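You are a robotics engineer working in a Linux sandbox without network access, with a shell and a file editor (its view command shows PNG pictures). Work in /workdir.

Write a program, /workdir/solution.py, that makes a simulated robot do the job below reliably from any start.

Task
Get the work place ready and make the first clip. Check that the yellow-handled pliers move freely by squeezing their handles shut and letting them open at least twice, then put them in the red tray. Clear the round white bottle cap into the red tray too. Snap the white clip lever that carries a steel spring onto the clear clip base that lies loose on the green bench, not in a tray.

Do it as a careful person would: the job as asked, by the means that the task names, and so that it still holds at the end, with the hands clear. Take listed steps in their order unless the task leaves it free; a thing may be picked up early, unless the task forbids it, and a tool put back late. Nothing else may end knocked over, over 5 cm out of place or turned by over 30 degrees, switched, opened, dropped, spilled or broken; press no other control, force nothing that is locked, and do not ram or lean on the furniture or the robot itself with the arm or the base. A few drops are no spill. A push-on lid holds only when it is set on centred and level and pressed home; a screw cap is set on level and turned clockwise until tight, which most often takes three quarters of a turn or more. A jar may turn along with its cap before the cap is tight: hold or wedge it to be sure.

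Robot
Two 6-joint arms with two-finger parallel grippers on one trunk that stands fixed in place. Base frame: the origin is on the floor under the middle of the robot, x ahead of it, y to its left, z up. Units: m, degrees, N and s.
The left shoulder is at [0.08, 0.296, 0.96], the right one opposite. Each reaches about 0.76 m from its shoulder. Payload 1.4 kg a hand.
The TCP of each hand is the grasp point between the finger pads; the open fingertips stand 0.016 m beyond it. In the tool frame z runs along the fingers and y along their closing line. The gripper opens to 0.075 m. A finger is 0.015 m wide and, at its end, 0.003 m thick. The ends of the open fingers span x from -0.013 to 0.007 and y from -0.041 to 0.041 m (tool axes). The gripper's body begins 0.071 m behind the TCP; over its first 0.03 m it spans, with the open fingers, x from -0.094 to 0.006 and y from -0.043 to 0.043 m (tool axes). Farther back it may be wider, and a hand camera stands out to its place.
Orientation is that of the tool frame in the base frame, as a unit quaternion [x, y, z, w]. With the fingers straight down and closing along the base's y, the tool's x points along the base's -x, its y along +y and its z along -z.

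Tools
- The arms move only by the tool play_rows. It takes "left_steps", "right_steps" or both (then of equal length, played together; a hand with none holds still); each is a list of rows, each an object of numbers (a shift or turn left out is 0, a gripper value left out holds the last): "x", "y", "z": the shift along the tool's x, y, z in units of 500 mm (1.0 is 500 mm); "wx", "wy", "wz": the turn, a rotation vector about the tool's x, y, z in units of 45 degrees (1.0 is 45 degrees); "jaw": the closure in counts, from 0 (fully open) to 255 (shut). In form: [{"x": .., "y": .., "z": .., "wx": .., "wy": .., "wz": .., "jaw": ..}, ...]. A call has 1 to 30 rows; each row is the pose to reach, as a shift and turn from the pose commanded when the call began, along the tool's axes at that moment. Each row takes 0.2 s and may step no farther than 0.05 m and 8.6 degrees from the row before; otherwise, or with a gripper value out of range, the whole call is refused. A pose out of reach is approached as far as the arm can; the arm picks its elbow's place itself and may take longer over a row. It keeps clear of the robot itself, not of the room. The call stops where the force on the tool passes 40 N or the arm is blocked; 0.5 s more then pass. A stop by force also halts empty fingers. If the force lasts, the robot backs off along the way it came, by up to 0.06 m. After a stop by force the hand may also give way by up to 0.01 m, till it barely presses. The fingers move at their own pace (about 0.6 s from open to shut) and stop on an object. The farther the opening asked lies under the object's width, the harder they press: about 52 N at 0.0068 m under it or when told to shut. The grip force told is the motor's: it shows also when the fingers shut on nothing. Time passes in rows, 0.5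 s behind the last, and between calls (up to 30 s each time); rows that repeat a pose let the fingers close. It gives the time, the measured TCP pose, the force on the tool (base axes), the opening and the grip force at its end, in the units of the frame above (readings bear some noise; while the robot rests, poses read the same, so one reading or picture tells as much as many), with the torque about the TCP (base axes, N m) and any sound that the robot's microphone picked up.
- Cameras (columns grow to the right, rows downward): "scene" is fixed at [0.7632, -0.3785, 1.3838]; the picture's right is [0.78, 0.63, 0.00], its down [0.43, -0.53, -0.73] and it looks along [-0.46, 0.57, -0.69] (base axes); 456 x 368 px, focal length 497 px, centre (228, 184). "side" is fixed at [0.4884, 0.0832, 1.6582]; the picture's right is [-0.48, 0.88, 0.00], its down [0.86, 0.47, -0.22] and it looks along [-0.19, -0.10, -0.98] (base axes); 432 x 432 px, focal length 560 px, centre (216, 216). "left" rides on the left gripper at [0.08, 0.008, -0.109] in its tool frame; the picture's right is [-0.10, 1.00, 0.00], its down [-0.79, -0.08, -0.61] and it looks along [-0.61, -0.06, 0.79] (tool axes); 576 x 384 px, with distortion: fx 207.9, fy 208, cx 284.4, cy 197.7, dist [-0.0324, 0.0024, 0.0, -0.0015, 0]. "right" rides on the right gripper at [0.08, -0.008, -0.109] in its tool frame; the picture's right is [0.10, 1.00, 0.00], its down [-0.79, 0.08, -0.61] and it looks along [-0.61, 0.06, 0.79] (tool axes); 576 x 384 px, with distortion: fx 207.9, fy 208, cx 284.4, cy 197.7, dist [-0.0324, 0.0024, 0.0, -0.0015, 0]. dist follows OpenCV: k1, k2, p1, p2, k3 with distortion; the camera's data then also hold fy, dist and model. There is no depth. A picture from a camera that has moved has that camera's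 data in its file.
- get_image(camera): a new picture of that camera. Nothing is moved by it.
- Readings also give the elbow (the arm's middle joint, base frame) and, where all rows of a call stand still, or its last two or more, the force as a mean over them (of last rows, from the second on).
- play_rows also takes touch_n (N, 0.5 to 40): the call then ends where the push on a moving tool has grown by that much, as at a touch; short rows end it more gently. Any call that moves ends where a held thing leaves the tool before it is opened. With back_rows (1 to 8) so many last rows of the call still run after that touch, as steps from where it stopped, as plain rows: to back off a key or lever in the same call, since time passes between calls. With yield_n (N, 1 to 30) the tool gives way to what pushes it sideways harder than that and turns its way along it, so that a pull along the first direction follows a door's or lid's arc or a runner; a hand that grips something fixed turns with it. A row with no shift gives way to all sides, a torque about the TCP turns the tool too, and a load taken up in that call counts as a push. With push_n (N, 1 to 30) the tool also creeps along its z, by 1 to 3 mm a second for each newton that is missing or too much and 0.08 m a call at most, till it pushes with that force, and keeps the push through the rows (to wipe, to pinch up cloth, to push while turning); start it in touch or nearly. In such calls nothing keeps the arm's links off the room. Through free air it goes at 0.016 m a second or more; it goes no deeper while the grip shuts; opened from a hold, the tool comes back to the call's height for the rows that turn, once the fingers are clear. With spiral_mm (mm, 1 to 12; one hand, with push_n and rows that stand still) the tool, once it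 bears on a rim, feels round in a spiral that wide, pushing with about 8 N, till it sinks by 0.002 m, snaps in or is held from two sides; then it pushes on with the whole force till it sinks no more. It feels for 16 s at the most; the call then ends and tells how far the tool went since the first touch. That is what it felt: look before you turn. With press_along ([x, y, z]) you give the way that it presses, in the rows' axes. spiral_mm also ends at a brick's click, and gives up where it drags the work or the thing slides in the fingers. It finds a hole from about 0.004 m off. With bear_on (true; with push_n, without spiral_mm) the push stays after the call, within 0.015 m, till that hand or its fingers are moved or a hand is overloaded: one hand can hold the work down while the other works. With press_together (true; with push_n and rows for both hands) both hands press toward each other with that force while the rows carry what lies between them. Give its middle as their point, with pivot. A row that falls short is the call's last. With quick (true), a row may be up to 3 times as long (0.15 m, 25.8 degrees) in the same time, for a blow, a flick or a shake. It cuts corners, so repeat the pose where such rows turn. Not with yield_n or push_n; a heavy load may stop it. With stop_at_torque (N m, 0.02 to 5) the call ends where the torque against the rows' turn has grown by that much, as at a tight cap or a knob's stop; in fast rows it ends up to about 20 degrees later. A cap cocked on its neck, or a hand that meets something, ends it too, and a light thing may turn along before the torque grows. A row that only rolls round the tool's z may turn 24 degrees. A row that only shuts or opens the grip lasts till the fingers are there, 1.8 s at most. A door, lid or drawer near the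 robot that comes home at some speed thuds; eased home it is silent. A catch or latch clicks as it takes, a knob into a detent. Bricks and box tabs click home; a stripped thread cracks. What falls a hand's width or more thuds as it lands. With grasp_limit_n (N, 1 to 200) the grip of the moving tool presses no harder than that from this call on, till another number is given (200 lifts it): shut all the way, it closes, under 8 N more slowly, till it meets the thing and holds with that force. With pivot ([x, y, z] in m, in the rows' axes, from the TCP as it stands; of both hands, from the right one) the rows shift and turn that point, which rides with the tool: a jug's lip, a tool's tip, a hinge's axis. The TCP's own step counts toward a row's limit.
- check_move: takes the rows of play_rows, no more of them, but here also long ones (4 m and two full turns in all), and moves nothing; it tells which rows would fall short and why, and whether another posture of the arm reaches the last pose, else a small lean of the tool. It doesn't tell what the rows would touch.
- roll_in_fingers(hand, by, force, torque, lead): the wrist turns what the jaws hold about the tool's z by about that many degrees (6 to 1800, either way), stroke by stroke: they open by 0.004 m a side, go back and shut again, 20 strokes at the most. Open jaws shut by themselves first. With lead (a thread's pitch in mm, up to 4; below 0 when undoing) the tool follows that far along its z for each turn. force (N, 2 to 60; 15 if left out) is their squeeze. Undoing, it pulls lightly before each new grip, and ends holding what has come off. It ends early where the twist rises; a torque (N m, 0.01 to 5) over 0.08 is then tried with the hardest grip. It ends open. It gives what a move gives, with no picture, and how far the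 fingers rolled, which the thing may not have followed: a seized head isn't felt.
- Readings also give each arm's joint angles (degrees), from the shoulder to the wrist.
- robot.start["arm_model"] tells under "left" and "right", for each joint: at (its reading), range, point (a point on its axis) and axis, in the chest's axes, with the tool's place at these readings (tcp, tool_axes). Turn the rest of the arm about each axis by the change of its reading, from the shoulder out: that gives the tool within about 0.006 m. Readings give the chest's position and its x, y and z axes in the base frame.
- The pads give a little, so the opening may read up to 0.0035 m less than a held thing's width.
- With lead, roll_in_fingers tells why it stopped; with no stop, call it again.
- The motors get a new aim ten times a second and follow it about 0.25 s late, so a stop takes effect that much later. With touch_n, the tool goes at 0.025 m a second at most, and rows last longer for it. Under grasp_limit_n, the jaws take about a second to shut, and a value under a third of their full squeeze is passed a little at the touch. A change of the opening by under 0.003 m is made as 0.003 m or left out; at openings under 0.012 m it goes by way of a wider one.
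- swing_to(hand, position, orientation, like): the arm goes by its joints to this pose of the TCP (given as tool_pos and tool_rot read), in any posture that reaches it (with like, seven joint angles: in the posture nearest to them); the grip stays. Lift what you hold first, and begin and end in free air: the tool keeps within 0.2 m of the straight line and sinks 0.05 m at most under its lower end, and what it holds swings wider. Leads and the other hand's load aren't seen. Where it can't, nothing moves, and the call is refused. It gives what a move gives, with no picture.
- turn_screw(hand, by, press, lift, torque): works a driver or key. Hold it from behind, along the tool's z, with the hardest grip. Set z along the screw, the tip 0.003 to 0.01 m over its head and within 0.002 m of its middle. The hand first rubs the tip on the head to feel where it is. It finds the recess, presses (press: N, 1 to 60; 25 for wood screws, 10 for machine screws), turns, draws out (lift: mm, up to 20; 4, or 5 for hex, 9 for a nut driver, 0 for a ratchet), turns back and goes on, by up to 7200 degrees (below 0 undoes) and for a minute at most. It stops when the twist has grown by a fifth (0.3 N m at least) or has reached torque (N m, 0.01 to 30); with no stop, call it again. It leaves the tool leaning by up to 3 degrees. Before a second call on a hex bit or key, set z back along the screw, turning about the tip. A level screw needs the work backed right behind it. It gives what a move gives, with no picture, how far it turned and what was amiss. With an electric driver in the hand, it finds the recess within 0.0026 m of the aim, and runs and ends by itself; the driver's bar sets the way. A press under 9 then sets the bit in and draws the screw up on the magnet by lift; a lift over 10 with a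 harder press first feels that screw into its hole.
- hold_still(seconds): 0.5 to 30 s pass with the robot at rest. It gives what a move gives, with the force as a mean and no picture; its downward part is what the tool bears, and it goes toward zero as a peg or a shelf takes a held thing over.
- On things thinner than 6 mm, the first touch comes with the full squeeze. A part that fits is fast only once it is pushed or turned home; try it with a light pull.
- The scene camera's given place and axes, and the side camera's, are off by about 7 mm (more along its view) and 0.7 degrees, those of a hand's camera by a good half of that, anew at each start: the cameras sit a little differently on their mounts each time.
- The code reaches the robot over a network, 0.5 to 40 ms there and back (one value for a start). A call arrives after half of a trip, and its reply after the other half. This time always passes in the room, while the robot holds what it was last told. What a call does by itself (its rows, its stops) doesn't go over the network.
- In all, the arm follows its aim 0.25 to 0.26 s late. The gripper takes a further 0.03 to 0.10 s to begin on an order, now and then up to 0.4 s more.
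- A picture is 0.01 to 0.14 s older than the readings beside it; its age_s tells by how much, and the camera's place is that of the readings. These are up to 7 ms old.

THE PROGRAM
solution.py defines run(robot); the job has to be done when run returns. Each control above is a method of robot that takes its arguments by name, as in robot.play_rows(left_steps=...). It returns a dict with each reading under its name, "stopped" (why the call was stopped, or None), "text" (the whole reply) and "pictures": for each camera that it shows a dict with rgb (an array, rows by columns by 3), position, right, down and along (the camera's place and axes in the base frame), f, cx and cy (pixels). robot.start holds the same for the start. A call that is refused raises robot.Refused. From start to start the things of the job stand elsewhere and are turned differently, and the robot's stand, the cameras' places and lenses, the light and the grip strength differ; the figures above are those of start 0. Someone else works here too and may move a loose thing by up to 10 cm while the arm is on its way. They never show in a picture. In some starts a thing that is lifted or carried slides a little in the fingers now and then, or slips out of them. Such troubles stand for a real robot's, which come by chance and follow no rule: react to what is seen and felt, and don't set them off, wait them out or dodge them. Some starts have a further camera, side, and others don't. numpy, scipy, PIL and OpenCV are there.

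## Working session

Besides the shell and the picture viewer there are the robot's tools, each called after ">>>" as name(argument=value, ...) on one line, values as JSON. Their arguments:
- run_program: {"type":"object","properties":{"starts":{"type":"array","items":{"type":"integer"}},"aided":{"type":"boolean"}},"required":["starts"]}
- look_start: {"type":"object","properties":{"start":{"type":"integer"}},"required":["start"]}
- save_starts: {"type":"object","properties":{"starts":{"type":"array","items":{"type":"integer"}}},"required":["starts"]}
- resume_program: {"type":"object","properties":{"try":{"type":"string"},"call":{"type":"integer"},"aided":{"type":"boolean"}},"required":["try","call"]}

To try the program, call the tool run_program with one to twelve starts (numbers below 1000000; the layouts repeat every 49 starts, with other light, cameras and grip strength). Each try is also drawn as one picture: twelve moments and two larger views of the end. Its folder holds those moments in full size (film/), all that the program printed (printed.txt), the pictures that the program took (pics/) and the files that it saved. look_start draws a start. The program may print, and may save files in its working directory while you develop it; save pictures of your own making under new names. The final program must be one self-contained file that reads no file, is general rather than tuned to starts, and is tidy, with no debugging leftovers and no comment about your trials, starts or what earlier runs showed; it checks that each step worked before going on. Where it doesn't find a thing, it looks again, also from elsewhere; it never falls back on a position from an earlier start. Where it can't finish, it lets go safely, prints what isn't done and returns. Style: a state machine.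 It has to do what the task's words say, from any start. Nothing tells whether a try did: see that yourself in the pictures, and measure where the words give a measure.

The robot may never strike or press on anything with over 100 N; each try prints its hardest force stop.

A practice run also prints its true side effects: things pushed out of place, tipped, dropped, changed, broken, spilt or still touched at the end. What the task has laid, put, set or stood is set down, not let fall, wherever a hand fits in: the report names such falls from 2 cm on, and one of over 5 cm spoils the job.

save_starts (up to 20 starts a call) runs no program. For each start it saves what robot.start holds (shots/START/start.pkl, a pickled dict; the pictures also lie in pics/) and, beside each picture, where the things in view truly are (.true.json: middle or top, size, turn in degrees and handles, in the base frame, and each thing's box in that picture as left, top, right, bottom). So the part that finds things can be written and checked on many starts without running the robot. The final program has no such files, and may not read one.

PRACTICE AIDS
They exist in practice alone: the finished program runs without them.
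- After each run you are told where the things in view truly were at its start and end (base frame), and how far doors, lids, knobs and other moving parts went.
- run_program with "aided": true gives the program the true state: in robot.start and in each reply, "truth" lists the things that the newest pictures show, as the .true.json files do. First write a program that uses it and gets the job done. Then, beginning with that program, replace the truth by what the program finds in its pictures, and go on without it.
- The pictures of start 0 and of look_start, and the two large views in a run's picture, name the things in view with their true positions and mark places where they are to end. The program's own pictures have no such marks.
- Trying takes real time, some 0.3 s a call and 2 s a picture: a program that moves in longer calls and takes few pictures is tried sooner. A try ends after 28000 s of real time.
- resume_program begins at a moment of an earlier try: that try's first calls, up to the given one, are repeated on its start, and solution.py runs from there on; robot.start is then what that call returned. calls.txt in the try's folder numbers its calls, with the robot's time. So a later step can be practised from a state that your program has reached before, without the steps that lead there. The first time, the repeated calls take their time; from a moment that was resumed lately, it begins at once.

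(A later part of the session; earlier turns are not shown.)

>>> run_program(starts=[1017,1018,1019,1020,1021,1022,1023,1024,1025,1026,1027,1028])

```text
start 1017: the program ran to its end; ended at 418 s after 355 calls; force stops 0; side effects: none; picture: runs/052_start1017/film.png
truly, at the start (base frame, m): pliers handle middle [0.402, -0.03, 0.755], turned to -0.0 degrees (shut 0.0, open 18.0); long-nose pliers middle [0.414, -0.053, 0.755], turned 41.0 degrees; reject tray top [0.532, -0.178, 0.754], turned 178.0 degrees; white bottle cap middle [0.636, -0.059, 0.755], turned 37.0 degrees; clear clip base middle [0.464, 0.027, 0.753], turned 139.0 degrees; sprung white clip lever middle [0.486, 0.09, 0.754], turned -135.0 degrees; red reject tray middle [0.532, -0.178, 0.764], turned 178.0 degrees; press lever middle [0.347, 0.461, 0.911], turned to -0.0 degrees (shut 0.0, open 42.0); spring press middle [0.352, 0.465, 0.789], turned 135.0 degrees; small blue basket middle [0.619, 0.301, 0.801], turned 151.0 degrees
truly, at the end (base frame, m): pliers handle middle [0.544, -0.173, 0.771], turned to -0.0 degrees (shut 0.0, open 18.0); long-nose pliers middle [0.544, -0.199, 0.772], turned 15.0 degrees; reject tray top [0.532, -0.176, 0.754], turned 176.0 degrees; white bottle cap middle [0.521, -0.167, 0.759], turned -46.0 degrees; clear clip base middle [0.429, 0.051, 0.753], turned 60.0 degrees; press lever middle [0.347, 0.461, 0.911], turned to -0.0 degrees (shut 0.0, open 42.0); spring press middle [0.352, 0.465, 0.789], turned 135.0 degrees; small blue basket middle [0.619, 0.301, 0.801], turned 151.0 degrees; red reject tray middle [0.532, -0.176, 0.764], turned 176.0 degrees
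truly, parts that move: pliers handle turns from 0 (shut) to 18 (open) degrees: -0 at the start, -0 to 18.5 on the way, -0 at the end; press lever turns from 0 (shut) to 42 (open) degrees: -0 at the start, -0 to -0 on the way, -0 at the end; clip thumb lever turns from 0 (shut) to 8 (open) degrees: -0 at the start, -0 to -0 on the way, -0 at the end; clip thumb lever turns from 0 (shut) to 8 (open) degrees: -0 at the start, -0 to -0 on the way, -0 at the end; clip thumb lever turns from 0 (shut) to 8 (open) degrees: -0 at the start, -0 to -0 on the way, -0 at the end; clip thumb lever turns from 0 (shut) to 8 (open) degrees: -0 at the start, -0 to -0 on the way, -0 at the end; clip thumb lever turns from 0 (shut) to 8 (open) degrees: -0 at the start, -0 to -0 on the way, -0 at the end; clip thumb lever turns from 0 (shut) to 8 (open) degrees: -0 at the start, -0 to -0 on the way, -0 at the end
The job is done.

start 1018: the program ran to its end; ended at 368 s after 298 calls; force stops 0; side effects: none; picture: runs/052_start1018/film.png
truly, at the start (base frame, m): pliers handle middle [0.313, 0.039, 0.755], turned to -0.0 degrees (shut 0.0, open 18.0); long-nose pliers middle [0.294, 0.021, 0.755], turned -32.0 degrees; reject tray top [0.466, -0.11, 0.754], turned 104.0 degrees; white bottle cap middle [0.416, 0.03, 0.755], turned 31.0 degrees; clear clip base middle [0.509, 0.022, 0.753], turned 89.0 degrees; sprung white clip lever middle [0.416, 0.161, 0.754], turned -135.0 degrees; red reject tray middle [0.466, -0.11, 0.764], turned 104.0 degrees; small blue basket middle [0.548, 0.371, 0.801], turned 151.0 degrees; clip thumb lever middle [0.601, 0.073, 0.758], turned to -0.0 degrees (shut 0.0, open 8.0); clip thumb lever middle [0.635, 0.039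, 0.758], turned to -0.0 degrees (shut 0.0, open 8.0); clip thumb lever middle [0.638, 0.107, 0.758], turned to -0.0 degrees (shut 0.0, open 8.0); clip thumb lever middle [0.666, 0.009, 0.758], turned to -0.0 degrees (shut 0.0, open 8.0); yellow parts tray middle [0.653, 0.059, 0.759], turned 135.0 degrees; spring press middle [0.281, 0.536, 0.789], turned 135.0 degrees; clip thumb lever middle [0.67, 0.075, 0.758], turned to -0.0 degrees (shut 0.0, open 8.0)
truly, at the end (base frame, m): pliers handle middle [0.457, -0.101, 0.77], turned to -0.0 degrees (shut 0.0, open 18.0); long-nose pliers middle [0.481, -0.092, 0.772], turned 124.0 degrees; reject tray top [0.465, -0.109, 0.754], turned 103.0 degrees; white bottle cap middle [0.457, -0.123, 0.759], turned 84.0 degrees; clear clip base middle [0.428, 0.051, 0.753], turned 59.0 degrees; small blue basket middle [0.548, 0.371, 0.801], turned 151.0 degrees; spring press middle [0.281, 0.536, 0.789], turned 135.0 degrees; red reject tray middle [0.465, -0.109, 0.764], turned 103.0 degrees
truly, parts that move: pliers handle turns from 0 (shut) to 18 (open) degrees: -0 at the start, -0 to 18.5 on the way, -0 at the end; clip thumb lever turns from 0 (shut) to 8 (open) degrees: -0 at the start, -0 to -0 on the way, -0 at the end; clip thumb lever turns from 0 (shut) to 8 (open) degrees: -0 at the start, -0 to -0 on the way, -0 at the end; clip thumb lever turns from 0 (shut) to 8 (open) degrees: -0 at the start, -0 to -0 on the way, -0 at the end; clip thumb lever turns from 0 (shut) to 8 (open) degrees: -0 at the start, -0 to -0 on the way, -0 at the end; clip thumb lever turns from 0 (shut) to 8 (open) degrees: -0 at the start, -0 to -0 on the way, -0 at the end; clip thumb lever turns from 0 (shut) to 8 (open) degrees: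 -0 at the start, -0 to -0 on the way, -0 at the end; press lever turns from 0 (shut) to 42 (open) degrees: -0 at the start, -0 to -0 on the way, -0 at the end
The job is done.

start 1019: the program ran to its end; ended at 224 s after 163 calls; force stops 0; side effects: none; picture: runs/052_start1019/film.png
truly, at the start (base frame, m): pliers handle middle [0.431, -0.028, 0.755], turned to -0.0 degrees (shut 0.0, open 18.0); long-nose pliers middle [0.446, -0.049, 0.755], turned 50.0 degrees; reject tray top [0.581, -0.219, 0.754], turned -173.0 degrees; white bottle cap middle [0.551, 0.042, 0.755], turned 91.0 degrees; clear clip base middle [0.434, 0.116, 0.753], turned -70.0 degrees; sprung white clip lever middle [0.486, 0.09, 0.754], turned -135.0 degrees; press lever middle [0.347, 0.461, 0.911], turned to -0.0 degrees (shut 0.0, open 42.0); spring press middle [0.352, 0.465, 0.789], turned 135.0 degrees; red reject tray middle [0.581, -0.219, 0.764], turned -173.0 degrees; small blue basket middle [0.619, 0.301, 0.801], turned 151.0 degrees; clip thumb lever middle [0.672, 0.003, 0.758], turned to -0.0 degrees (shut 0.0, open 8.0)
truly, at the end (base frame, m): pliers handle middle [0.592, -0.214, 0.771], turned to -0.0 degrees (shut 0.0, open 18.0); long-nose pliers middle [0.595, -0.24, 0.772], turned 22.0 degrees; reject tray top [0.579, -0.219, 0.754], turned -172.0 degrees; white bottle cap middle [0.552, -0.205, 0.759], turned 143.0 degrees; clear clip base middle [0.488, 0.168, 0.753], turned -42.0 degrees; press lever middle [0.347, 0.461, 0.911], turned to -0.0 degrees (shut 0.0, open 42.0); spring press middle [0.352, 0.465, 0.789], turned 135.0 degrees; small blue basket middle [0.619, 0.301, 0.801], turned 151.0 degrees; sprung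 white clip lever middle [0.486, 0.09, 0.754], turned -135.0 degrees
truly, parts that move: pliers handle turns from 0 (shut) to 18 (open) degrees: -0 at the start, -0 to 18.5 on the way, -0 at the end; press lever turns from 0 (shut) to 42 (open) degrees: -0 at the start, -0 to -0 on the way, -0 at the end; clip thumb lever turns from 0 (shut) to 8 (open) degrees: -0 at the start, -0 to -0 on the way, -0 at the end; clip thumb lever turns from 0 (shut) to 8 (open) degrees: -0 at the start, -0 to -0 on the way, -0 at the end; clip thumb lever turns from 0 (shut) to 8 (open) degrees: -0 at the start, -0 to -0 on the way, -0 at the end; clip thumb lever turns from 0 (shut) to 8 (open) degrees: -0 at the start, -0 to -0 on the way, -0 at the end; clip thumb lever turns from 0 (shut) to 8 (open) degrees: -0 at the start, -0 to -0 on the way, -0 at the end; clip thumb lever turns from 0 (shut) to 8 (open) degrees: -0 at the start, -0 to -0 on the way, -0 at the end
Setback in snapping the lever onto the base: no base at the expected place
Setback in snapping the lever onto the base: the base cannot be reached
Setback in snapping the lever onto the base: the base cannot be reached
Setback in snapping the lever onto the base: the base cannot be reached
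Setback in snapping the lever onto the base: the base cannot be reached
Setback in snapping the lever onto the base: the base cannot be reached
Setback in snapping the lever onto the base: the base cannot be reached
Not done: snapping the lever onto the base

start 1020: the program ran to its end; ended at 347 s after 306 calls; force stops 0; side effects: none; picture: runs/052_start1020/film.png
truly, at the start (base frame, m): pliers handle middle [0.409, -0.125, 0.755], turned to -0.0 degrees (shut 0.0, open 18.0); long-nose pliers middle [0.402, -0.1, 0.755], turned -149.0 degrees; reject tray top [0.593, -0.204, 0.754], turned -118.0 degrees; white bottle cap middle [0.442, -0.177, 0.755], turned -32.0 degrees; clear clip base middle [0.473, -0.033, 0.753], turned 31.0 degrees; sprung white clip lever middle [0.451, 0.055, 0.754], turned -135.0 degrees; red reject tray middle [0.593, -0.204, 0.764], turned -118.0 degrees; press lever middle [0.312, 0.425, 0.911], turned to -0.0 degrees (shut 0.0, open 42.0); small blue basket middle [0.583, 0.265, 0.801], turned 151.0 degrees; spring press middle [0.316, 0.43, 0.789], turned 135.0 degrees; clip thumb lever middle [0.637, -0.033, 0.758], turned to -0.0 degrees (shut 0.0, open 8.0); finished spring clip middle [0.634, -0.034, 0.757], turned -159.0 degrees
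truly, at the end (base frame, m): pliers handle middle [0.597, -0.19, 0.772], turned to -0.0 degrees (shut 0.0, open 18.0); long-nose pliers middle [0.619, -0.203, 0.772], turned 75.0 degrees; reject tray top [0.594, -0.204, 0.754], turned -118.0 degrees; white bottle cap middle [0.57, -0.212, 0.759], turned -122.0 degrees; clear clip base middle [0.398, 0.022, 0.753], turned 61.0 degrees; press lever middle [0.312, 0.425, 0.911], turned to -0.0 degrees (shut 0.0, open 42.0); spring press middle [0.316, 0.43, 0.789], turned 135.0 degrees; small blue basket middle [0.583, 0.265, 0.801], turned 151.0 degrees
truly, parts that move: pliers handle turns from 0 (shut) to 18 (open) degrees: -0 at the start, -0 to 18.5 on the way, -0 at the end; press lever turns from 0 (shut) to 42 (open) degrees: -0 at the start, -0 to -0 on the way, -0 at the end; clip thumb lever turns from 0 (shut) to 8 (open) degrees: -0 at the start, -0 to -0 on the way, -0 at the end; clip thumb lever turns from 0 (shut) to 8 (open) degrees: -0 at the start, -0 to -0 on the way, -0 at the end; clip thumb lever turns from 0 (shut) to 8 (open) degrees: -0 at the start, -0 to -0 on the way, -0 at the end; clip thumb lever turns from 0 (shut) to 8 (open) degrees: -0 at the start, -0 to -0 on the way, -0 at the end; clip thumb lever turns from 0 (shut) to 8 (open) degrees: -0 at the start, -0 to -0 on the way, -0 at the end; clip thumb lever turns from 0 (shut) to 8 (open) degrees: -0 at the start, -0 to -0 on the way, -0 at the end
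The job is done.

start 1021: the program ran to its end; ended at 1246 s after 1406 calls; force stops 0; side effects: spring was pushed out of place; spring came off; picture: runs/052_start1021/film.png
truly, at the start (base frame, m): pliers handle middle [0.402, 0.031, 0.755], turned to -0.0 degrees (shut 0.0, open 18.0); long-nose pliers middle [0.395, 0.056, 0.755], turned -152.0 degrees; reject tray top [0.47, -0.134, 0.754], turned 48.0 degrees; white bottle cap middle [0.564, -0.056, 0.755], turned -160.0 degrees; clear clip base middle [0.481, 0.01, 0.753], turned -48.0 degrees; red reject tray middle [0.47, -0.134, 0.764], turned 48.0 degrees; sprung white clip lever middle [0.451, 0.126, 0.754], turned -135.0 degrees; press lever middle [0.312, 0.496, 0.911], turned to -0.0 degrees (shut 0.0, open 42.0); small blue basket middle [0.583, 0.336, 0.801], turned 151.0 degrees; spring press middle [0.316, 0.5, 0.789], turned 135.0 degrees; clip thumb lever middle [0.637, 0.038, 0.758], turned to -0.0 degrees (shut 0.0, open 8.0); clip thumb lever middle [0.671, 0.004, 0.758], turned to -0.0 degrees (shut 0.0, open 8.0); clip thumb lever middle [0.673, 0.072, 0.758], turned to -0.0 degrees (shut 0.0, open 8.0); clip thumb lever middle [0.701, -0.026, 0.758], turned to -0.0 degrees (shut 0.0, open 8.0)
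truly, at the end (base frame, m): pliers handle middle [0.464, -0.144, 0.771], turned to -0.0 degrees (shut 0.0, open 18.0); long-nose pliers middle [0.444, -0.127, 0.772], turned -114.0 degrees; reject tray top [0.47, -0.134, 0.754], turned 48.0 degrees; white bottle cap middle [0.496, -0.125, 0.759], turned -126.0 degrees; clear clip base middle [0.431, 0.067, 0.753], turned 112.0 degrees; press lever middle [0.312, 0.496, 0.911], turned to -0.0 degrees (shut 0.0, open 42.0); small blue basket middle [0.583, 0.336, 0.801], turned 151.0 degrees; spring press middle [0.316, 0.5, 0.789], turned 135.0 degrees; red reject tray middle [0.47, -0.134, 0.764], turned 48.0 degrees
truly, parts that move: pliers handle turns from 0 (shut) to 18 (open) degrees: -0 at the start, -0 to 18.5 on the way, -0 at the end; press lever turns from 0 (shut) to 42 (open) degrees: -0 at the start, -0 to -0 on the way, -0 at the end; clip thumb lever turns from 0 (shut) to 8 (open) degrees: -0 at the start, -0 to -0 on the way, -0 at the end; clip thumb lever turns from 0 (shut) to 8 (open) degrees: -0 at the start, -0 to -0 on the way, -0 at the end; clip thumb lever turns from 0 (shut) to 8 (open) degrees: -0 at the start, -0 to -0 on the way, -0 at the end; clip thumb lever turns from 0 (shut) to 8 (open) degrees: -0 at the start, -0 to -0 on the way, -0 at the end; clip thumb lever turns from 0 (shut) to 8 (open) degrees: -0 at the start, -0 to -0 on the way, -0 at the end; clip thumb lever turns from 0 (shut) to 8 (open) degrees: -0 at the start, -0 to -0 on the way, -0 at the end
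Setback in putting the pliers in the tray: right arm: the pliers slipped out of the fingers
Setback in putting the cap in the tray: no cap at the expected place
Setback in snapping the lever onto the base: the lever did not snap onto the base
Setback in snapping the lever onto the base: the lever did not snap onto the base
Setback in snapping the lever onto the base: the lever did not snap onto the base
Setback in snapping the lever onto the base: no base at the expected place
Setback in snapping the lever onto the base: no base at the expected place
Setback in snapping the lever onto the base: the fingers missed the lever
Setback in snapping the lever onto the base: the lever did not snap onto the base
Not done: snapping the lever onto the base

start 1022: the program ran to its end; ended at 386 s after 350 calls; force stops 0; side effects: none; picture: runs/052_start1022/film.png
truly, at the start (base frame, m): pliers handle middle [0.371, 0.098, 0.755], turned to -0.0 degrees (shut 0.0, open 18.0); long-nose pliers middle [0.353, 0.117, 0.755], turned -122.0 degrees; reject tray top [0.406, -0.076, 0.754], turned -152.0 degrees; white bottle cap middle [0.413, 0.069, 0.755], turned -150.0 degrees; clear clip base middle [0.502, 0.008, 0.753], turned -148.0 degrees; sprung white clip lever middle [0.416, 0.161, 0.754], turned -135.0 degrees; red reject tray middle [0.406, -0.076, 0.764], turned -152.0 degrees; small blue basket middle [0.548, 0.371, 0.801], turned 151.0 degrees; press lever middle [0.277, 0.531, 0.911], turned to -0.0 degrees (shut 0.0, open 42.0); spring press middle [0.281, 0.536, 0.789], turned 135.0 degrees; clip thumb lever middle [0.601, 0.073, 0.758], turned to -0.0 degrees (shut 0.0, open 8.0); clip thumb lever middle [0.638, 0.107,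 0.758], turned to -0.0 degrees (shut 0.0, open 8.0); clip thumb lever middle [0.635, 0.039, 0.758], turned to -0.0 degrees (shut 0.0, open 8.0); yellow parts tray middle [0.653, 0.059, 0.759], turned 135.0 degrees; clip thumb lever middle [0.67, 0.075, 0.758], turned to -0.0 degrees (shut 0.0, open 8.0); blue parts bin middle [0.733, 0.207, 0.783], turned 131.0 degrees
truly, at the end (base frame, m): pliers handle middle [0.396, -0.084, 0.771], turned to -0.0 degrees (shut 0.0, open 18.0); long-nose pliers middle [0.384, -0.062, 0.772], turned -135.0 degrees; reject tray top [0.406, -0.076, 0.754], turned -152.0 degrees; white bottle cap middle [0.437, -0.078, 0.759], turned -109.0 degrees; clear clip base middle [0.428, 0.05, 0.753], turned -121.0 degrees; press lever middle [0.277, 0.531, 0.911], turned to -0.0 degrees (shut 0.0, open 42.0); small blue basket middle [0.548, 0.371, 0.801], turned 151.0 degrees; red reject tray middle [0.406, -0.076, 0.764], turned -152.0 degrees; spring press middle [0.281, 0.536, 0.789], turned 135.0 degrees
truly, parts that move: pliers handle turns from 0 (shut) to 18 (open) degrees: -0 at the start, -0 to 18.5 on the way, -0 at the end; press lever turns from 0 (shut) to 42 (open) degrees: -0 at the start, -0 to -0 on the way, -0 at the end; clip thumb lever turns from 0 (shut) to 8 (open) degrees: -0 at the start, -0 to -0 on the way, -0 at the end; clip thumb lever turns from 0 (shut) to 8 (open) degrees: -0 at the start, -0 to -0 on the way, -0 at the end; clip thumb lever turns from 0 (shut) to 8 (open) degrees: -0 at the start, -0 to -0 on the way, -0 at the end; clip thumb lever turns from 0 (shut) to 8 (open) degrees: -0 at the start, -0 to -0 on the way, -0 at the end; clip thumb lever turns from 0 (shut) to 8 (open) degrees: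 -0 at the start, -0 to -0 on the way, -0 at the end; clip thumb lever turns from 0 (shut) to 8 (open) degrees: -0 at the start, -0 to -0 on the way, -0 at the end
Setback in snapping the lever onto the base: no base at the expected place
The job is done.

start 1023: the program ran to its end; ended at 585 s after 635 calls; force stops 0; side effects: none; picture: runs/052_start1023/film.png
truly, at the start (base frame, m): pliers handle middle [0.461, -0.076, 0.755], turned to -0.0 degrees (shut 0.0, open 18.0); long-nose pliers middle [0.436, -0.072, 0.755], turned -85.0 degrees; reject tray top [0.573, -0.262, 0.754], turned 109.0 degrees; white bottle cap middle [0.596, -0.1, 0.755], turned 107.0 degrees; clear clip base middle [0.485, 0.017, 0.753], turned 34.0 degrees; sprung white clip lever middle [0.451, 0.055, 0.754], turned -135.0 degrees; red reject tray middle [0.573, -0.262, 0.764], turned 109.0 degrees; press lever middle [0.312, 0.425, 0.911], turned to -0.0 degrees (shut 0.0, open 42.0); clip thumb lever middle [0.637, -0.033, 0.758], turned to -0.0 degrees (shut 0.0, open 8.0); finished spring clip middle [0.634, -0.034, 0.757], turned -159.0 degrees; clip thumb lever middle [0.671, -0.067, 0.758], turned to -0.0 degrees (shut 0.0, open 8.0); small blue basket middle [0.583, 0.265, 0.801], turned 151.0 degrees; spring press middle [0.316, 0.43, 0.789], turned 135.0 degrees; clip thumb lever middle [0.701, -0.097, 0.758], turned to -0.0 degrees (shut 0.0, open 8.0); yellow parts tray middle [0.688, -0.047, 0.759], turned 135.0 degrees; clip thumb lever middle [0.673, 0.001, 0.758], turned to -0.0 degrees (shut 0.0, open 8.0)
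truly, at the end (base frame, m): pliers handle middle [0.547, -0.25, 0.774], turned to -0.0 degrees (shut 0.0, open 18.0); long-nose pliers middle [0.572, -0.249, 0.772], turned 104.0 degrees; reject tray top [0.573, -0.262, 0.754], turned 109.0 degrees; white bottle cap middle [0.599, -0.279, 0.759], turned 106.0 degrees; clear clip base middle [0.404, 0.029, 0.753], turned 121.0 degrees; spring press middle [0.316, 0.43, 0.789], turned 135.0 degrees; small blue basket middle [0.583, 0.265, 0.801], turned 151.0 degrees; red reject tray middle [0.573, -0.262, 0.764], turned 109.0 degrees
truly, parts that move: pliers handle turns from 0 (shut) to 18 (open) degrees: -0 at the start, -0 to 18.5 on the way, -0 at the end; press lever turns from 0 (shut) to 42 (open) degrees: -0 at the start, -0 to -0 on the way, -0 at the end; clip thumb lever turns from 0 (shut) to 8 (open) degrees: -0 at the start, -0 to -0 on the way, -0 at the end; clip thumb lever turns from 0 (shut) to 8 (open) degrees: -0 at the start, -0 to -0 on the way, -0 at the end; clip thumb lever turns from 0 (shut) to 8 (open) degrees: -0 at the start, -0 to -0 on the way, -0 at the end; clip thumb lever turns from 0 (shut) to 8 (open) degrees: -0 at the start, -0 to -0 on the way, -0 at the end; clip thumb lever turns from 0 (shut) to 8 (open) degrees: -0 at the start, -0 to -0 on the way, -0 at the end; clip thumb lever turns from 0 (shut) to 8 (open) degrees: -0 at the start, -0 to -0 on the way, -0 at the end
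Setback in putting the pliers in the tray: right arm: the pliers slipped out of the fingers
The job is done.

start 1024: the program ran to its end; ended at 467 s after 417 calls; force stops 0; side effects: none; picture: runs/052_start1024/film.png
truly, at the start (base frame, m): pliers handle middle [0.375, 0.084, 0.755], turned to -0.0 degrees (shut 0.0, open 18.0); long-nose pliers middle [0.35, 0.089, 0.755], turned -87.0 degrees; reject tray top [0.409, -0.148, 0.754], turned -21.0 degrees; white bottle cap middle [0.526, 0.095, 0.755], turned 147.0 degrees; clear clip base middle [0.56, 0.022, 0.753], turned -114.0 degrees; red reject tray middle [0.409, -0.148, 0.764], turned -21.0 degrees; sprung white clip lever middle [0.558, 0.12, 0.754], turned -180.0 degrees; clip thumb lever middle [0.627, -0.073, 0.758], turned to -0.0 degrees (shut 0.0, open 8.0)
truly, at the end (base frame, m): pliers handle middle [0.394, -0.15, 0.771], turned to -0.0 degrees (shut 0.0, open 18.0); long-nose pliers middle [0.401, -0.125, 0.772], turned 178.0 degrees; reject tray top [0.407, -0.149, 0.754], turned -21.0 degrees; white bottle cap middle [0.417, -0.165, 0.759], turned 168.0 degrees; clear clip base middle [0.452, 0.104, 0.753], turned -178.0 degrees; red reject tray middle [0.407, -0.149, 0.764], turned -21.0 degrees; sprung white clip lever middle [0.454, 0.104, 0.754], turned -178.0 degrees
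truly, parts that move: pliers handle turns from 0 (shut) to 18 (open) degrees: -0 at the start, -0 to 18.5 on the way, -0 at the end; clip thumb lever turns from 0 (shut) to 8 (open) degrees: -0 at the start, -0 to -0 on the way, -0 at the end; clip thumb lever turns from 0 (shut) to 8 (open) degrees: -0 at the start, -0 to -0 on the way, -0 at the end; clip thumb lever turns from 0 (shut) to 8 (open) degrees: -0 at the start, -0 to -0 on the way, -0 at the end; clip thumb lever turns from 0 (shut) to 8 (open) degrees: -0 at the start, -0 to -0 on the way, -0 at the end; clip thumb lever turns from 0 (shut) to 8 (open) degrees: -0 at the start, -0 to -0 on the way, -0 at the end; clip thumb lever turns from 0 (shut) to 8 (open) degrees: -0 at the start, -0 to -0 on the way, -0 at the end; clip thumb lever turns from 0 (shut) to 8 (open) degrees: -0 at the start, -0 to -0 on the way, -0 at the end
Setback in putting the cap in the tray: the fingers missed the cap
Setback in snapping the lever onto the base: the base lies the other way round
The job is done.

start 1025: the program ran to its end; ended at 499 s after 492 calls; force stops 0; side effects: none; picture: runs/052_start1025/film.png
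truly, at the start (base frame, m): pliers handle middle [0.37, -0.032, 0.755], turned to -0.0 degrees (shut 0.0, open 18.0); long-nose pliers middle [0.352, -0.013, 0.755], turned -123.0 degrees; reject tray top [0.571, -0.153, 0.754], turned 132.0 degrees; white bottle cap middle [0.671, -0.091, 0.755], turned -135.0 degrees; clear clip base middle [0.5, 0.085, 0.753], turned 104.0 degrees; sprung white clip lever middle [0.451, 0.126, 0.754], turned -135.0 degrees; red reject tray middle [0.571, -0.153, 0.764], turned 132.0 degrees; clip thumb lever middle [0.637, 0.038, 0.758], turned to -0.0 degrees (shut 0.0, open 8.0); small blue basket middle [0.583, 0.336, 0.801], turned 151.0 degrees; press lever middle [0.312, 0.496, 0.911], turned to -0.0 degrees (shut 0.0, open 42.0); clip thumb lever middle [0.673, 0.072, 0.758], turned to -0.0 degrees (shut 0.0, open 8.0); clip thumb lever middle [0.671, 0.004, 0.758], turned to -0.0 degrees (shut 0.0, open 8.0); yellow parts tray middle [0.688, 0.023, 0.759], turned 135.0 degrees; spring press middle [0.316, 0.5, 0.789], turned 135.0 degrees; clip thumb lever middle [0.705, 0.04, 0.758], turned to -0.0 degrees (shut 0.0, open 8.0)
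truly, at the end (base frame, m): pliers handle middle [0.603, -0.154, 0.774], turned to -0.0 degrees (shut 0.0, open 18.0); long-nose pliers middle [0.578, -0.162, 0.771], turned -61.0 degrees; reject tray top [0.572, -0.153, 0.754], turned 132.0 degrees; white bottle cap middle [0.552, -0.15, 0.759], turned -74.0 degrees; clear clip base middle [0.433, 0.07, 0.753], turned 119.0 degrees; press lever middle [0.312, 0.496, 0.911], turned to -0.0 degrees (shut 0.0, open 42.0); small blue basket middle [0.583, 0.336, 0.801], turned 151.0 degrees; spring press middle [0.316, 0.5, 0.789], turned 135.0 degrees
truly, parts that move: pliers handle turns from 0 (shut) to 18 (open) degrees: -0 at the start, -0 to 18.5 on the way, -0 at the end; clip thumb lever turns from 0 (shut) to 8 (open) degrees: -0 at the start, -0 to -0 on the way, -0 at the end; press lever turns from 0 (shut) to 42 (open) degrees: -0 at the start, -0 to -0 on the way, -0 at the end; clip thumb lever turns from 0 (shut) to 8 (open) degrees: -0 at the start, -0 to -0 on the way, -0 at the end; clip thumb lever turns from 0 (shut) to 8 (open) degrees: -0 at the start, -0 to -0 on the way, -0 at the end; clip thumb lever turns from 0 (shut) to 8 (open) degrees: -0 at the start, -0 to -0 on the way, -0 at the end; clip thumb lever turns from 0 (shut) to 8 (open) degrees: -0 at the start, -0 to -0 on the way, -0 at the end; clip thumb lever turns from 0 (shut) to 8 (open) degrees: -0 at the start, -0 to -0 on the way, -0 at the end
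Setback in snapping the lever onto the base: the lever does not sit in the fingers as it should
The job is done.

start 1026: the program ran to its end; ended at 359 s after 301 calls; force stops 0; side effects: none; picture: runs/052_start1026/film.png
truly, at the start (base frame, m): pliers handle middle [0.402, -0.031, 0.755], turned to -0.0 degrees (shut 0.0, open 18.0); long-nose pliers middle [0.381, -0.016, 0.755], turned -112.0 degrees; reject tray top [0.476, -0.165, 0.754], turned 61.0 degrees; white bottle cap middle [0.63, -0.071, 0.755], turned -98.0 degrees; clear clip base middle [0.39, 0.135, 0.753], turned -151.0 degrees; sprung white clip lever middle [0.451, 0.126, 0.754], turned -135.0 degrees; red reject tray middle [0.476, -0.165, 0.764], turned 61.0 degrees; press lever middle [0.312, 0.496, 0.911], turned to -0.0 degrees (shut 0.0, open 42.0); small blue basket middle [0.583, 0.336, 0.801], turned 151.0 degrees; clip thumb lever middle [0.637, 0.038, 0.758], turned to -0.0 degrees (shut 0.0, open 8.0); clip thumb lever middle [0.673, 0.072, 0.758], turned to -0.0 degrees (shut 0.0, open 8.0); clip thumb lever middle [0.671, 0.004, 0.758], turned to -0.0 degrees (shut 0.0, open 8.0); spring press middle [0.316, 0.5, 0.789], turned 135.0 degrees; yellow parts tray middle [0.688, 0.023, 0.759], turned 135.0 degrees; clip thumb lever middle [0.705, 0.04, 0.758], turned to -0.0 degrees (shut 0.0, open 8.0)
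truly, at the end (base frame, m): pliers handle middle [0.474, -0.177, 0.771], turned to -0.0 degrees (shut 0.0, open 18.0); long-nose pliers middle [0.451, -0.166, 0.772], turned -100.0 degrees; reject tray top [0.476, -0.165, 0.754], turned 61.0 degrees; white bottle cap middle [0.507, -0.151, 0.759], turned -100.0 degrees; clear clip base middle [0.383, 0.126, 0.753], turned 121.0 degrees; press lever middle [0.312, 0.496, 0.911], turned to -0.0 degrees (shut 0.0, open 42.0); small blue basket middle [0.583, 0.336, 0.801], turned 151.0 degrees; spring press middle [0.316, 0.5, 0.789], turned 135.0 degrees; sprung white clip lever middle [0.384, 0.124, 0.754], turned 120.0 degrees; red reject tray middle [0.476, -0.165, 0.764], turned 61.0 degrees; steel clip spring middle [0.387, 0.119, 0.754], turned 120.0 degrees
truly, parts that move: pliers handle turns from 0 (shut) to 18 (open) degrees: -0 at the start, -0 to 18.5 on the way, -0 at the end; press lever turns from 0 (shut) to 42 (open) degrees: -0 at the start, -0 to -0 on the way, -0 at the end; clip thumb lever turns from 0 (shut) to 8 (open) degrees: -0 at the start, -0 to -0 on the way, -0 at the end; clip thumb lever turns from 0 (shut) to 8 (open) degrees: -0 at the start, -0 to -0 on the way, -0 at the end; clip thumb lever turns from 0 (shut) to 8 (open) degrees: -0 at the start, -0 to -0 on the way, -0 at the end; clip thumb lever turns from 0 (shut) to 8 (open) degrees: -0 at the start, -0 to -0 on the way, -0 at the end; clip thumb lever turns from 0 (shut) to 8 (open) degrees: -0 at the start, -0 to -0 on the way, -0 at the end; clip thumb lever turns from 0 (shut) to 8 (open) degrees: -0 at the start, -0 to -0 on the way, -0 at the end
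The job is done.

start 1027: the program ran to its end; ended at 435 s after 395 calls; force stops 0; side effects: none; picture: runs/052_start1027/film.png
truly, at the start (base frame, m): pliers handle middle [0.37, 0.018, 0.755], turned to -0.0 degrees (shut 0.0, open 18.0); long-nose pliers middle [0.349, 0.032, 0.755], turned -109.0 degrees; reject tray top [0.535, -0.095, 0.754], turned 82.0 degrees; white bottle cap middle [0.489, 0.003, 0.755], turned 67.0 degrees; clear clip base middle [0.514, 0.087, 0.753], turned -179.0 degrees; sprung white clip lever middle [0.451, 0.126, 0.754], turned -135.0 degrees; red reject tray middle [0.535, -0.095, 0.764], turned 82.0 degrees; press lever middle [0.312, 0.496, 0.911], turned to -0.0 degrees (shut 0.0, open 42.0)
truly, at the end (base frame, m): pliers handle middle [0.536, -0.108, 0.771], turned to -0.0 degrees (shut 0.0, open 18.0); long-nose pliers middle [0.51, -0.106, 0.772], turned -79.0 degrees; reject tray top [0.535, -0.095, 0.754], turned 82.0 degrees; white bottle cap middle [0.541, -0.074, 0.766], turned -134.0 degrees; clear clip base middle [0.431, 0.083, 0.753], turned 116.0 degrees; press lever middle [0.312, 0.496, 0.911], turned to -0.0 degrees (shut 0.0, open 42.0); small blue basket middle [0.583, 0.336, 0.801], turned 151.0 degrees; spring press middle [0.316, 0.5, 0.789], turned 135.0 degrees
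truly, parts that move: pliers handle turns from 0 (shut) to 18 (open) degrees: -0 at the start, -0 to 18.5 on the way, -0 at the end; press lever turns from 0 (shut) to 42 (open) degrees: -0 at the start, -0 to -0 on the way, -0 at the end; clip thumb lever turns from 0 (shut) to 8 (open) degrees: -0 at the start, -0 to -0 on the way, -0 at the end; clip thumb lever turns from 0 (shut) to 8 (open) degrees: -0 at the start, -0 to -0 on the way, -0 at the end; clip thumb lever turns from 0 (shut) to 8 (open) degrees: -0 at the start, -0 to -0 on the way, -0 at the end; clip thumb lever turns from 0 (shut) to 8 (open) degrees: -0 at the start, -0 to -0 on the way, -0 at the end; clip thumb lever turns from 0 (shut) to 8 (open) degrees: -0 at the start, -0 to -0 on the way, -0 at the end; clip thumb lever turns from 0 (shut) to 8 (open) degrees: -0 at the start, -0 to -0 on the way, -0 at the end
Setback in putting the cap in the tray: right arm: the cap slipped out of the fingers
The job is done.

start 1028: the program ran to its end; ended at 378 s after 351 calls; force stops 0; side effects: none; picture: runs/052_start1028/film.png
truly, at the start (base frame, m): pliers handle middle [0.366, -0.042, 0.755], turned to -0.0 degrees (shut 0.0, open 18.0); long-nose pliers middle [0.356, -0.018, 0.755], turned -144.0 degrees; reject tray top [0.508, -0.218, 0.754], turned 122.0 degrees; white bottle cap middle [0.56, -0.103, 0.755], turned -138.0 degrees; clear clip base middle [0.504, -0.005, 0.753], turned 34.0 degrees; red reject tray middle [0.508, -0.218, 0.764], turned 122.0 degrees; sprung white clip lever middle [0.416, 0.09, 0.754], turned -135.0 degrees; clip thumb lever middle [0.601, 0.003, 0.758], turned to -0.0 degrees (shut 0.0, open 8.0); finished spring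 clip middle [0.599, 0.001, 0.757], turned -159.0 degrees; clip thumb lever middle [0.635, -0.031, 0.758], turned to -0.0 degrees (shut 0.0, open 8.0); clip thumb lever middle [0.666, -0.062, 0.758], turned to -0.0 degrees (shut 0.0, open 8.0); finished spring clip middle [0.665, -0.064, 0.757], turned -99.0 degrees; press lever middle [0.277, 0.461, 0.911], turned to -0.0 degrees (shut 0.0, open 42.0); yellow parts tray middle [0.653, -0.012, 0.759], turned 135.0 degrees; clip thumb lever middle [0.638, 0.036, 0.758], turned to -0.0 degrees (shut 0.0, open 8.0); small blue basket middle [0.548, 0.301, 0.801], turned 151.0 degrees
truly, at the end (base frame, m): pliers handle middle [0.497, -0.212, 0.771], turned to -0.0 degrees (shut 0.0, open 18.0); long-nose pliers middle [0.518, -0.197, 0.772], turned 141.0 degrees; reject tray top [0.509, -0.218, 0.754], turned 123.0 degrees; white bottle cap middle [0.506, -0.242, 0.759], turned -79.0 degrees; clear clip base middle [0.396, 0.029, 0.753], turned 60.0 degrees; small blue basket middle [0.548, 0.301, 0.801], turned 151.0 degrees; red reject tray middle [0.509, -0.218, 0.764], turned 123.0 degrees
truly, parts that move: pliers handle turns from 0 (shut) to 18 (open) degrees: -0 at the start, -0 to 18.5 on the way, -0 at the end; clip thumb lever turns from 0 (shut) to 8 (open) degrees: -0 at the start, -0 to -0 on the way, -0 at the end; clip thumb lever turns from 0 (shut) to 8 (open) degrees: -0 at the start, -0 to -0 on the way, -0 at the end; clip thumb lever turns from 0 (shut) to 8 (open) degrees: -0 at the start, -0 to -0 on the way, -0 at the end; press lever turns from 0 (shut) to 42 (open) degrees: -0 at the start, -0 to -0 on the way, -0 at the end; clip thumb lever turns from 0 (shut) to 8 (open) degrees: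 -0 at the start, -0 to -0 on the way, -0 at the end; clip thumb lever turns from 0 (shut) to 8 (open) degrees: -0 at the start, -0 to -0 on the way, -0 at the end; clip thumb lever turns from 0 (shut) to 8 (open) degrees: -0 at the start, -0 to -0 on the way, -0 at the end
The job is done.
```

```bash
cd /workdir; ls runs/052_start1019 runs/052_start1019/pics | head -30; ls runs/052_start1019/pics | wc -l; sed -n '1,3p;150,165p' runs/052_start1019/calls.txt | cut -c1-260; ls runs/052_start1021/pics | wc -l; cat dev/rec.py; ls dev
```

```text
runs/052_start1019:
calls.txt
film
film.png
pics
printed.txt
solution.py

runs/052_start1019/pics:
000_left.json
000_left.png
000_right.json
000_right.png
000_scene.json
000_scene.png
000_side.json
000_side.png
001_side.json
001_side.png
002_scene.json
002_scene.png
008_left.json
008_left.png
010_left.json
010_left.png
017_right.json
017_right.png
020_right.json
020_right.png
023_right.json
68
1 0.1 s get_image
2 6.0 s get_image
3 8.1 s play_rows
150 207.7 s play_rows
151 207.8 s get_image
152 209.8 s play_rows
153 209.8 s get_image
154 211.3 s play_rows
155 211.3 s get_image
156 212.5 s play_rows
157 213.9 s play_rows
158 215.6 s play_rows
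159 217.0 s play_rows
160 218.1 s play_rows
161 218.2 s get_image
162 222.0 s play_rows
163 224.4 s play_rows
744

import pickle, time
np.set_printoptions(precision=2,suppress=True,linewidth=200)
class Rec:
    """records all calls"""
    def __init__(s,robot):
        s.r=robot; s.start=robot.start; s.Refused=robot.Refused; s.n=0; s.t0=time.time(); s.f=open('log.pkl','wb'); pickle.dump(('start',{},robot.start),s.f); s.truth={}; s.note(robot.start)
    def note(s,r):
        for t in r.get('truth',[]): s.truth[t['name']]=t
    def __getattr__(s,n):
        def f(**k):
            if time.time()-s.t0>globals().get('WALL',2100): raise RuntimeError('wall limit')
            try: r=getattr(s.r,n)(**k)
            except s.Refused as e:
                s.n+=1; pickle.dump((n,k,{'refused':str(e)}),s.f); raise
            s.n+=1; pickle.dump((n,k,r),s.f); s.note(r)
            snd=[l for l in r.get('text','').split('\n') if 'sound' in l.lower() or 'microph' in l.lower() or 'out of reach' in l]
            if r.get('stopped') or snd: print('   [call %d]'%s.n,r.get('stopped'),[l[:150] for l in snd])
            return r
        return f
    def save(s): s.f.close()
    def tp(s,n):
        t=s.truth[{'tray':'red reject tray','pliers':'long-nose pliers','cap':'white bottle cap','base':'clear clip base','lever':'sprung white clip lever'}[n]]
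        return np.array(t['centre'])*1000,t['yaw'],t['tilt']
a.png
b.png
clip0.py
close.py
crops.py
dbg.py
det0.pkl
det1.pkl
det1.py
det2.py
det3.py
det4.py
e1.py
e2.py
e3.py
e4.py
e5.py
e6.py
e7.py
e8.py
e9.py
ekf1.py
err0.py
err1.py
fing.py
fing2.py
fing3.py
fing4.py
fr2.py
fric.py
gr1.py
held39.pkl
held41.pkl
kin_fit.py
l.png
l1.py
l2.py
l3.py
l4.py
l5.py
l6.py
l7.py
lib0.py
load.py
m1.png
m2.png
mk.sh
mkseat.py
mkset.py
mont.py
o.py
p1.py
p1.txt
p2.py
p2.txt
p3.py
p4.py
p5.py
p_a.txt
p_a0.txt
p_b.txt
p_b0.txt
pl.py
plan1.py
plan2.py
quiet.py
r1.py
r2.py
reach.py
rec.py
replay.py
room_036_start0.pkl
room_037_start14.pkl
room_037_start4.pkl
room_037_start8.pkl
s1.py
s10.py
s11.py
s2.py
s3.py
s4.py
s5.py
s6.py
s7.py
s8.py
s9.py
seat
seat.py
seatlib.py
seatonly.py
set1.pkl
shape2.py
shape3.py
shape4.py
shape_opt.py
show.py
st1.py
st2.py
st3.py
st4.py
st5.py
st6.py
sub.py
summ.py
sysid.npy
sysid.py
t.py
t1.py
t2.py
t3.py
tp.pkl
why.py
```

View /workdir/runs/052_start1019/film.png

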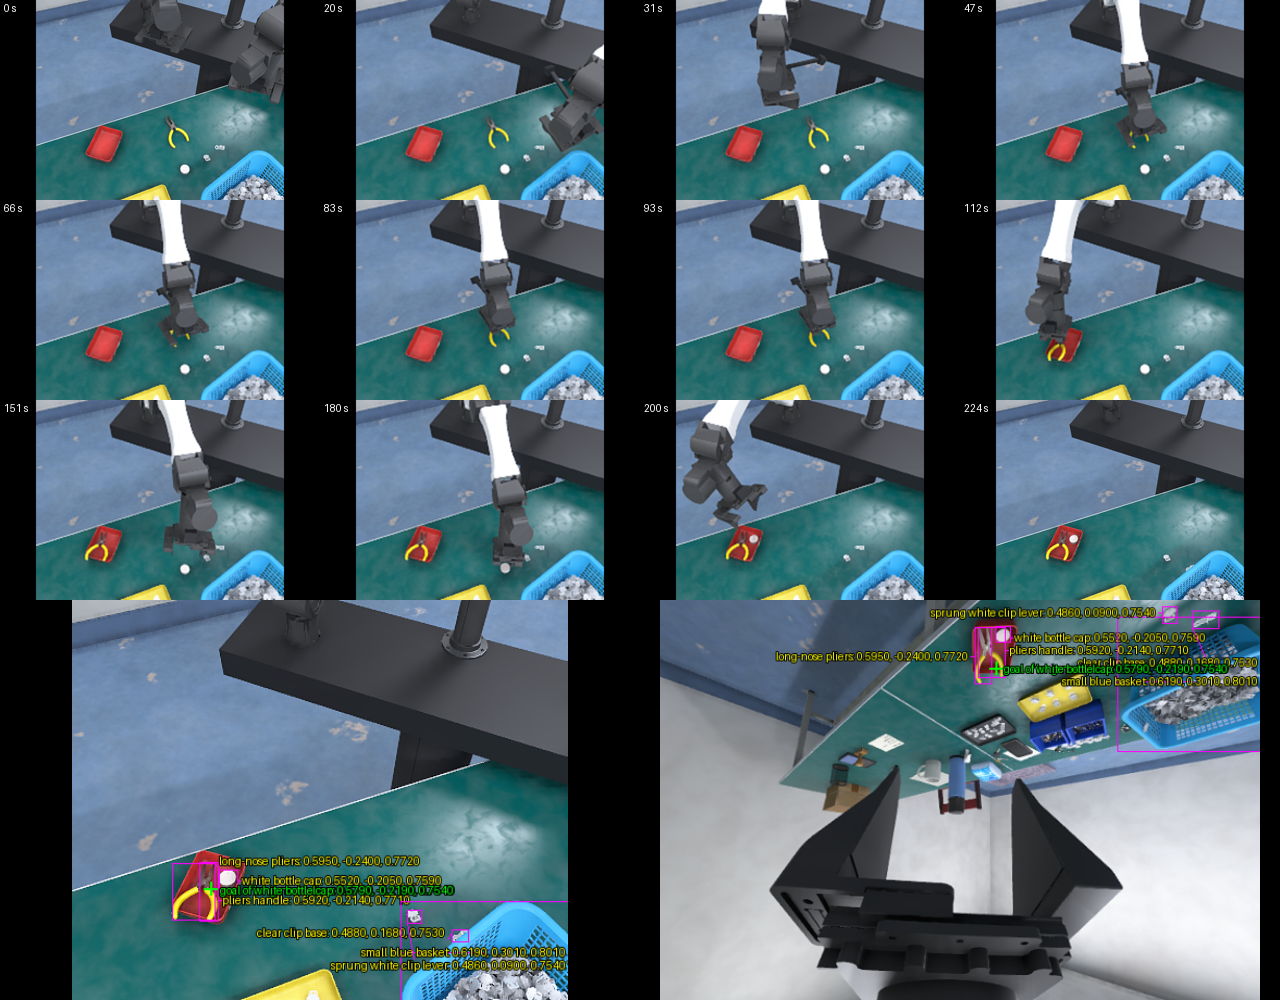

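View /workdir/runs/052_start1027/film.png

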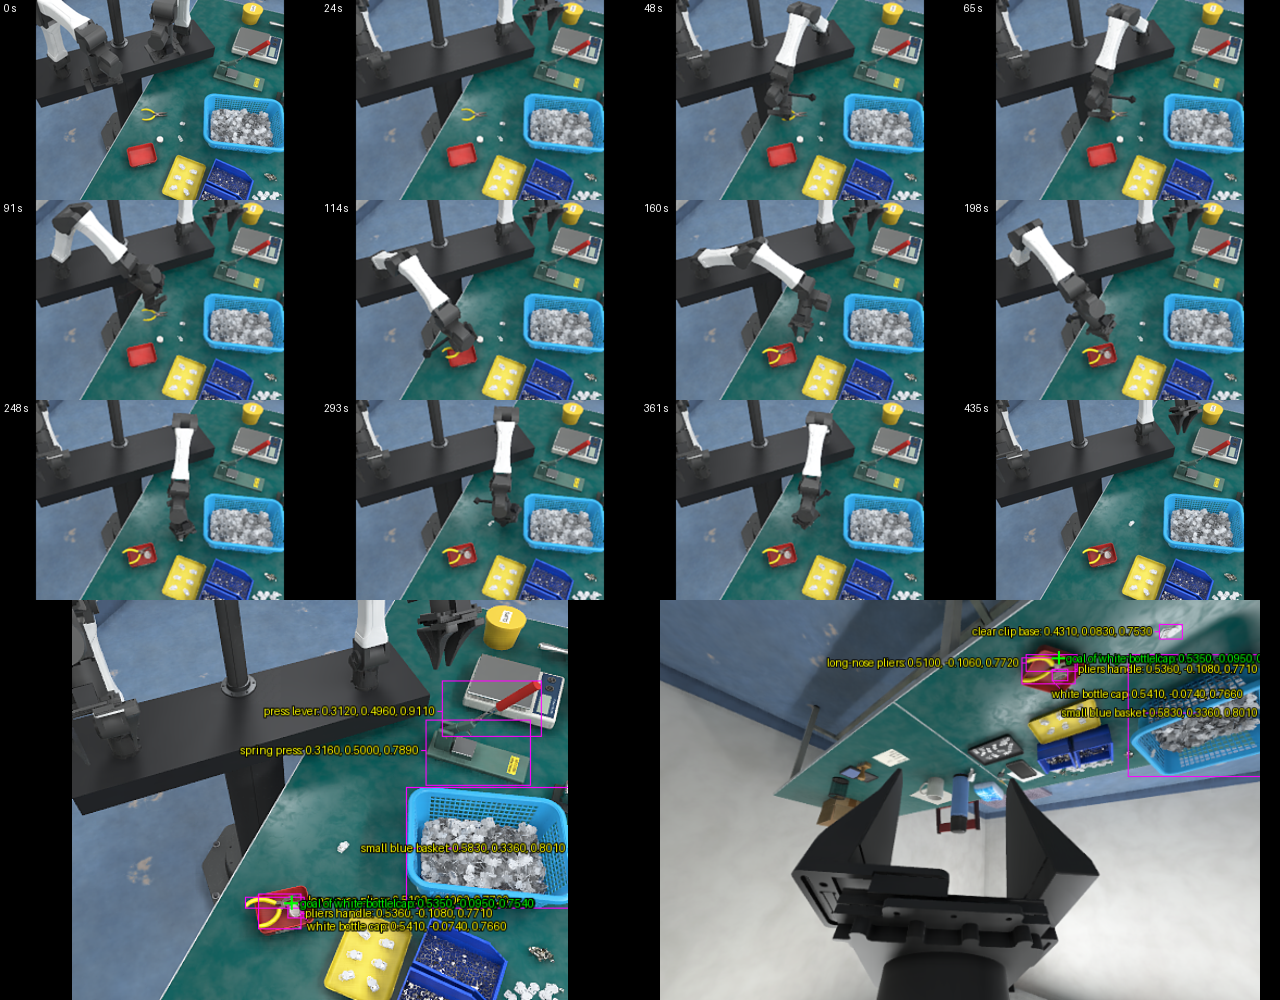

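```bash
cd /workdir && cat runs/052_start1019/pics/008_left.json | tr -d ' \n' | cut -c1-700; echo; ls runs/052_start1019/pics | grep png | tr '\n' ' '; echo; python - <<'E'
for s in range(1017,1029):
    L=[l.split() for l in open(f'runs/052_start{s}/calls.txt')]
    out=[];n=0
    for l in L:
        if l[-1]=='play_rows': n+=1
        else:
            if n>=12: out.append((int(l[0]),n))
            n=0
    print(s,out)
E
ls runs/052_start1021/pics | grep png | tail -3; cat dev/why.py | head -40; cat dev/load.py
```

```text
{"position":[0.3692,0.1746,0.9921],"right":[0.8811,0.4642,0.091],"down":[0.2637,-0.6416,0.7203],"along":[0.3927,-0.6106,-0.6877],"f":207.9,"cx":284.4,"cy":197.7,"fy":208.0,"dist":[-0.0324,0.0024,0.0,-0.0015,0],"model":"radial","age_s":0.038}

000_left.png 000_right.png 000_scene.png 000_side.png 001_side.png 002_scene.png 008_left.png 010_left.png 017_right.png 020_right.png 023_right.png 025_right.png 027_right.png 037_right.png 038_right.png 057_right.png 059_right.png 062_right.png 064_right.png 073_right.png 088_right.png 095_right.png 122_right.png 125_right.png 127_right.png 129_right.png 138_right.png 152_right.png 161_right.png 172_right.png 177_left.png 179_left.png 182_left.png 188_left.png 
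1017 [(49, 12), (89, 19), (132, 18), (166, 13), (198, 14), (228, 12), (347, 14)]
1018 [(49, 12), (87, 17), (162, 21), (290, 15)]
1019 [(46, 14), (73, 12), (102, 22), (129, 12)]
1020 [(44, 12), (86, 18), (148, 12), (297, 13)]
1021 [(46, 12), (111, 15), (149, 12), (169, 14), (199, 12), (231, 31), (260, 12), (279, 18), (420, 16), (562, 17), (575, 12), (604, 12), (622, 12), (639, 16), (698, 17), (727, 15), (747, 13), (777, 12), (873, 14), (1056, 13), (1098, 18), (1148, 12), (1392, 18)]
1022 [(47, 12), (82, 13), (124, 16), (190, 12), (341, 14)]
1023 [(50, 12), (123, 19), (193, 19), (217, 15), (230, 12), (249, 18), (627, 15)]
1024 [(42, 12), (101, 12), (120, 18), (158, 13), (197, 12), (224, 12), (237, 12), (408, 13)]
1025 [(46, 12), (86, 18), (122, 12), (172, 16), (205, 15), (245, 12), (484, 14)]
1026 [(49, 12), (63, 13), (109, 15), (136, 12), (153, 16), (168, 14), (201, 14), (293, 14)]
1027 [(50, 12), (86, 16), (123, 12), (140, 16), (186, 12), (387, 14)]
1028 [(51, 13), (89, 19), (152, 16), (343, 14)]
988_left.png
990_left.png
996_left.png
__name__='x'; exec(open('/workdir/dev/plan2.py').read())
def why(job,kind,options,pose,n=6,gap=None):
    E=job.estimate; rows=[]
    for o in options:
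        tool=pose@o.grasp.tool; q=E.joints_for(o.hand,tool); th,ot=job.room.clearance(tool(hand_points(gap or o.grasp.opening)),[kind])
        f=[joint_room(q,o.grasp.least_elbow),3*th/MM-4,ot/MM-6,(tool(BODY_WIRE)[:,2].min()-BENCH_Z)/MM-2]
        rows.append((min(f)-o.grasp.cost,o,f,q))
    for e,o,f,q in sorted(rows,key=lambda r:-r[0])[:n]: print('   ',_opt(o._replace(ease=e)),np.round(f,1),q.round())
import pickle,sys,time,json,glob,os
for f in sorted(glob.glob('/workdir/'+os.environ.get('SRC','src')+'/[a-z]_*.py')): exec(compile(open(f).read(),f,'exec'))
np.set_printoptions(precision=2,suppress=True,linewidth=200)
TN={'tray':'red reject tray','pliers':'long-nose pliers','cap':'white bottle cap','base':'clear clip base','lever':'sprung white clip lever'}
def true_poses(things):
    T={t['name']:t for t in things}; P={}
    for k,n in TN.items():
        if n in T: P[k]=on_bench(T[n]['centre'],T[n]['yaw'])
    if 'reject tray' in T and 'tray' not in P: P['tray']=on_bench(T['reject tray']['top'],T['reject tray']['yaw'])
    if 'pliers handle' in T and 'pliers' in P: P['pliers']=on_bench(T['pliers handle']['pivot'],T['long-nose pliers']['yaw']-3)
    return P
def shot_things(i,cams=('scene','side','left','right')):
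    return sum([json.load(open(f'/workdir/shots/{i}/pics/000_{c}.true.json'))['things'] for c in cams],[])
def shot(i): return pickle.load(open(f'/workdir/shots/{i}/start.pkl','rb'))
def plot(series,title='',size=(420,300)):
    im=np.full((size[1],size[0],3),255,np.uint8); A=np.concatenate([np.ravel(s) for s in series]); lo,hi=A.min(),A.max()
    for s,c in zip(series,[(0,0,0),(255,0,0),(0,0,255),(0,160,0),(200,0,200)]):
        P=np.c_[np.linspace(8,size[0]-8,len(s)),size[1]-8-(np.array(s)-lo)/(hi-lo+1e-9)*(size[1]-30)].round().astype(np.int32)
        cv2.polylines(im,[P],False,c,1,cv2.LINE_AA); [cv2.circle(im,tuple(p),2,c,-1) for p in P]
    cv2.putText(im,'%s [%.2f..%.2f]'%(title,lo,hi),(3,14),0,.45,(0,0,0),1); return im
def sheet(ims,N=3,name='a'):
    while len(ims)%N: ims.append(ims[0]*0)
    cv2.imwrite(f'/workdir/dev/{name}.png',np.vstack([np.hstack(ims[i:i+N]) for i in range(0,len(ims),N)]))
```

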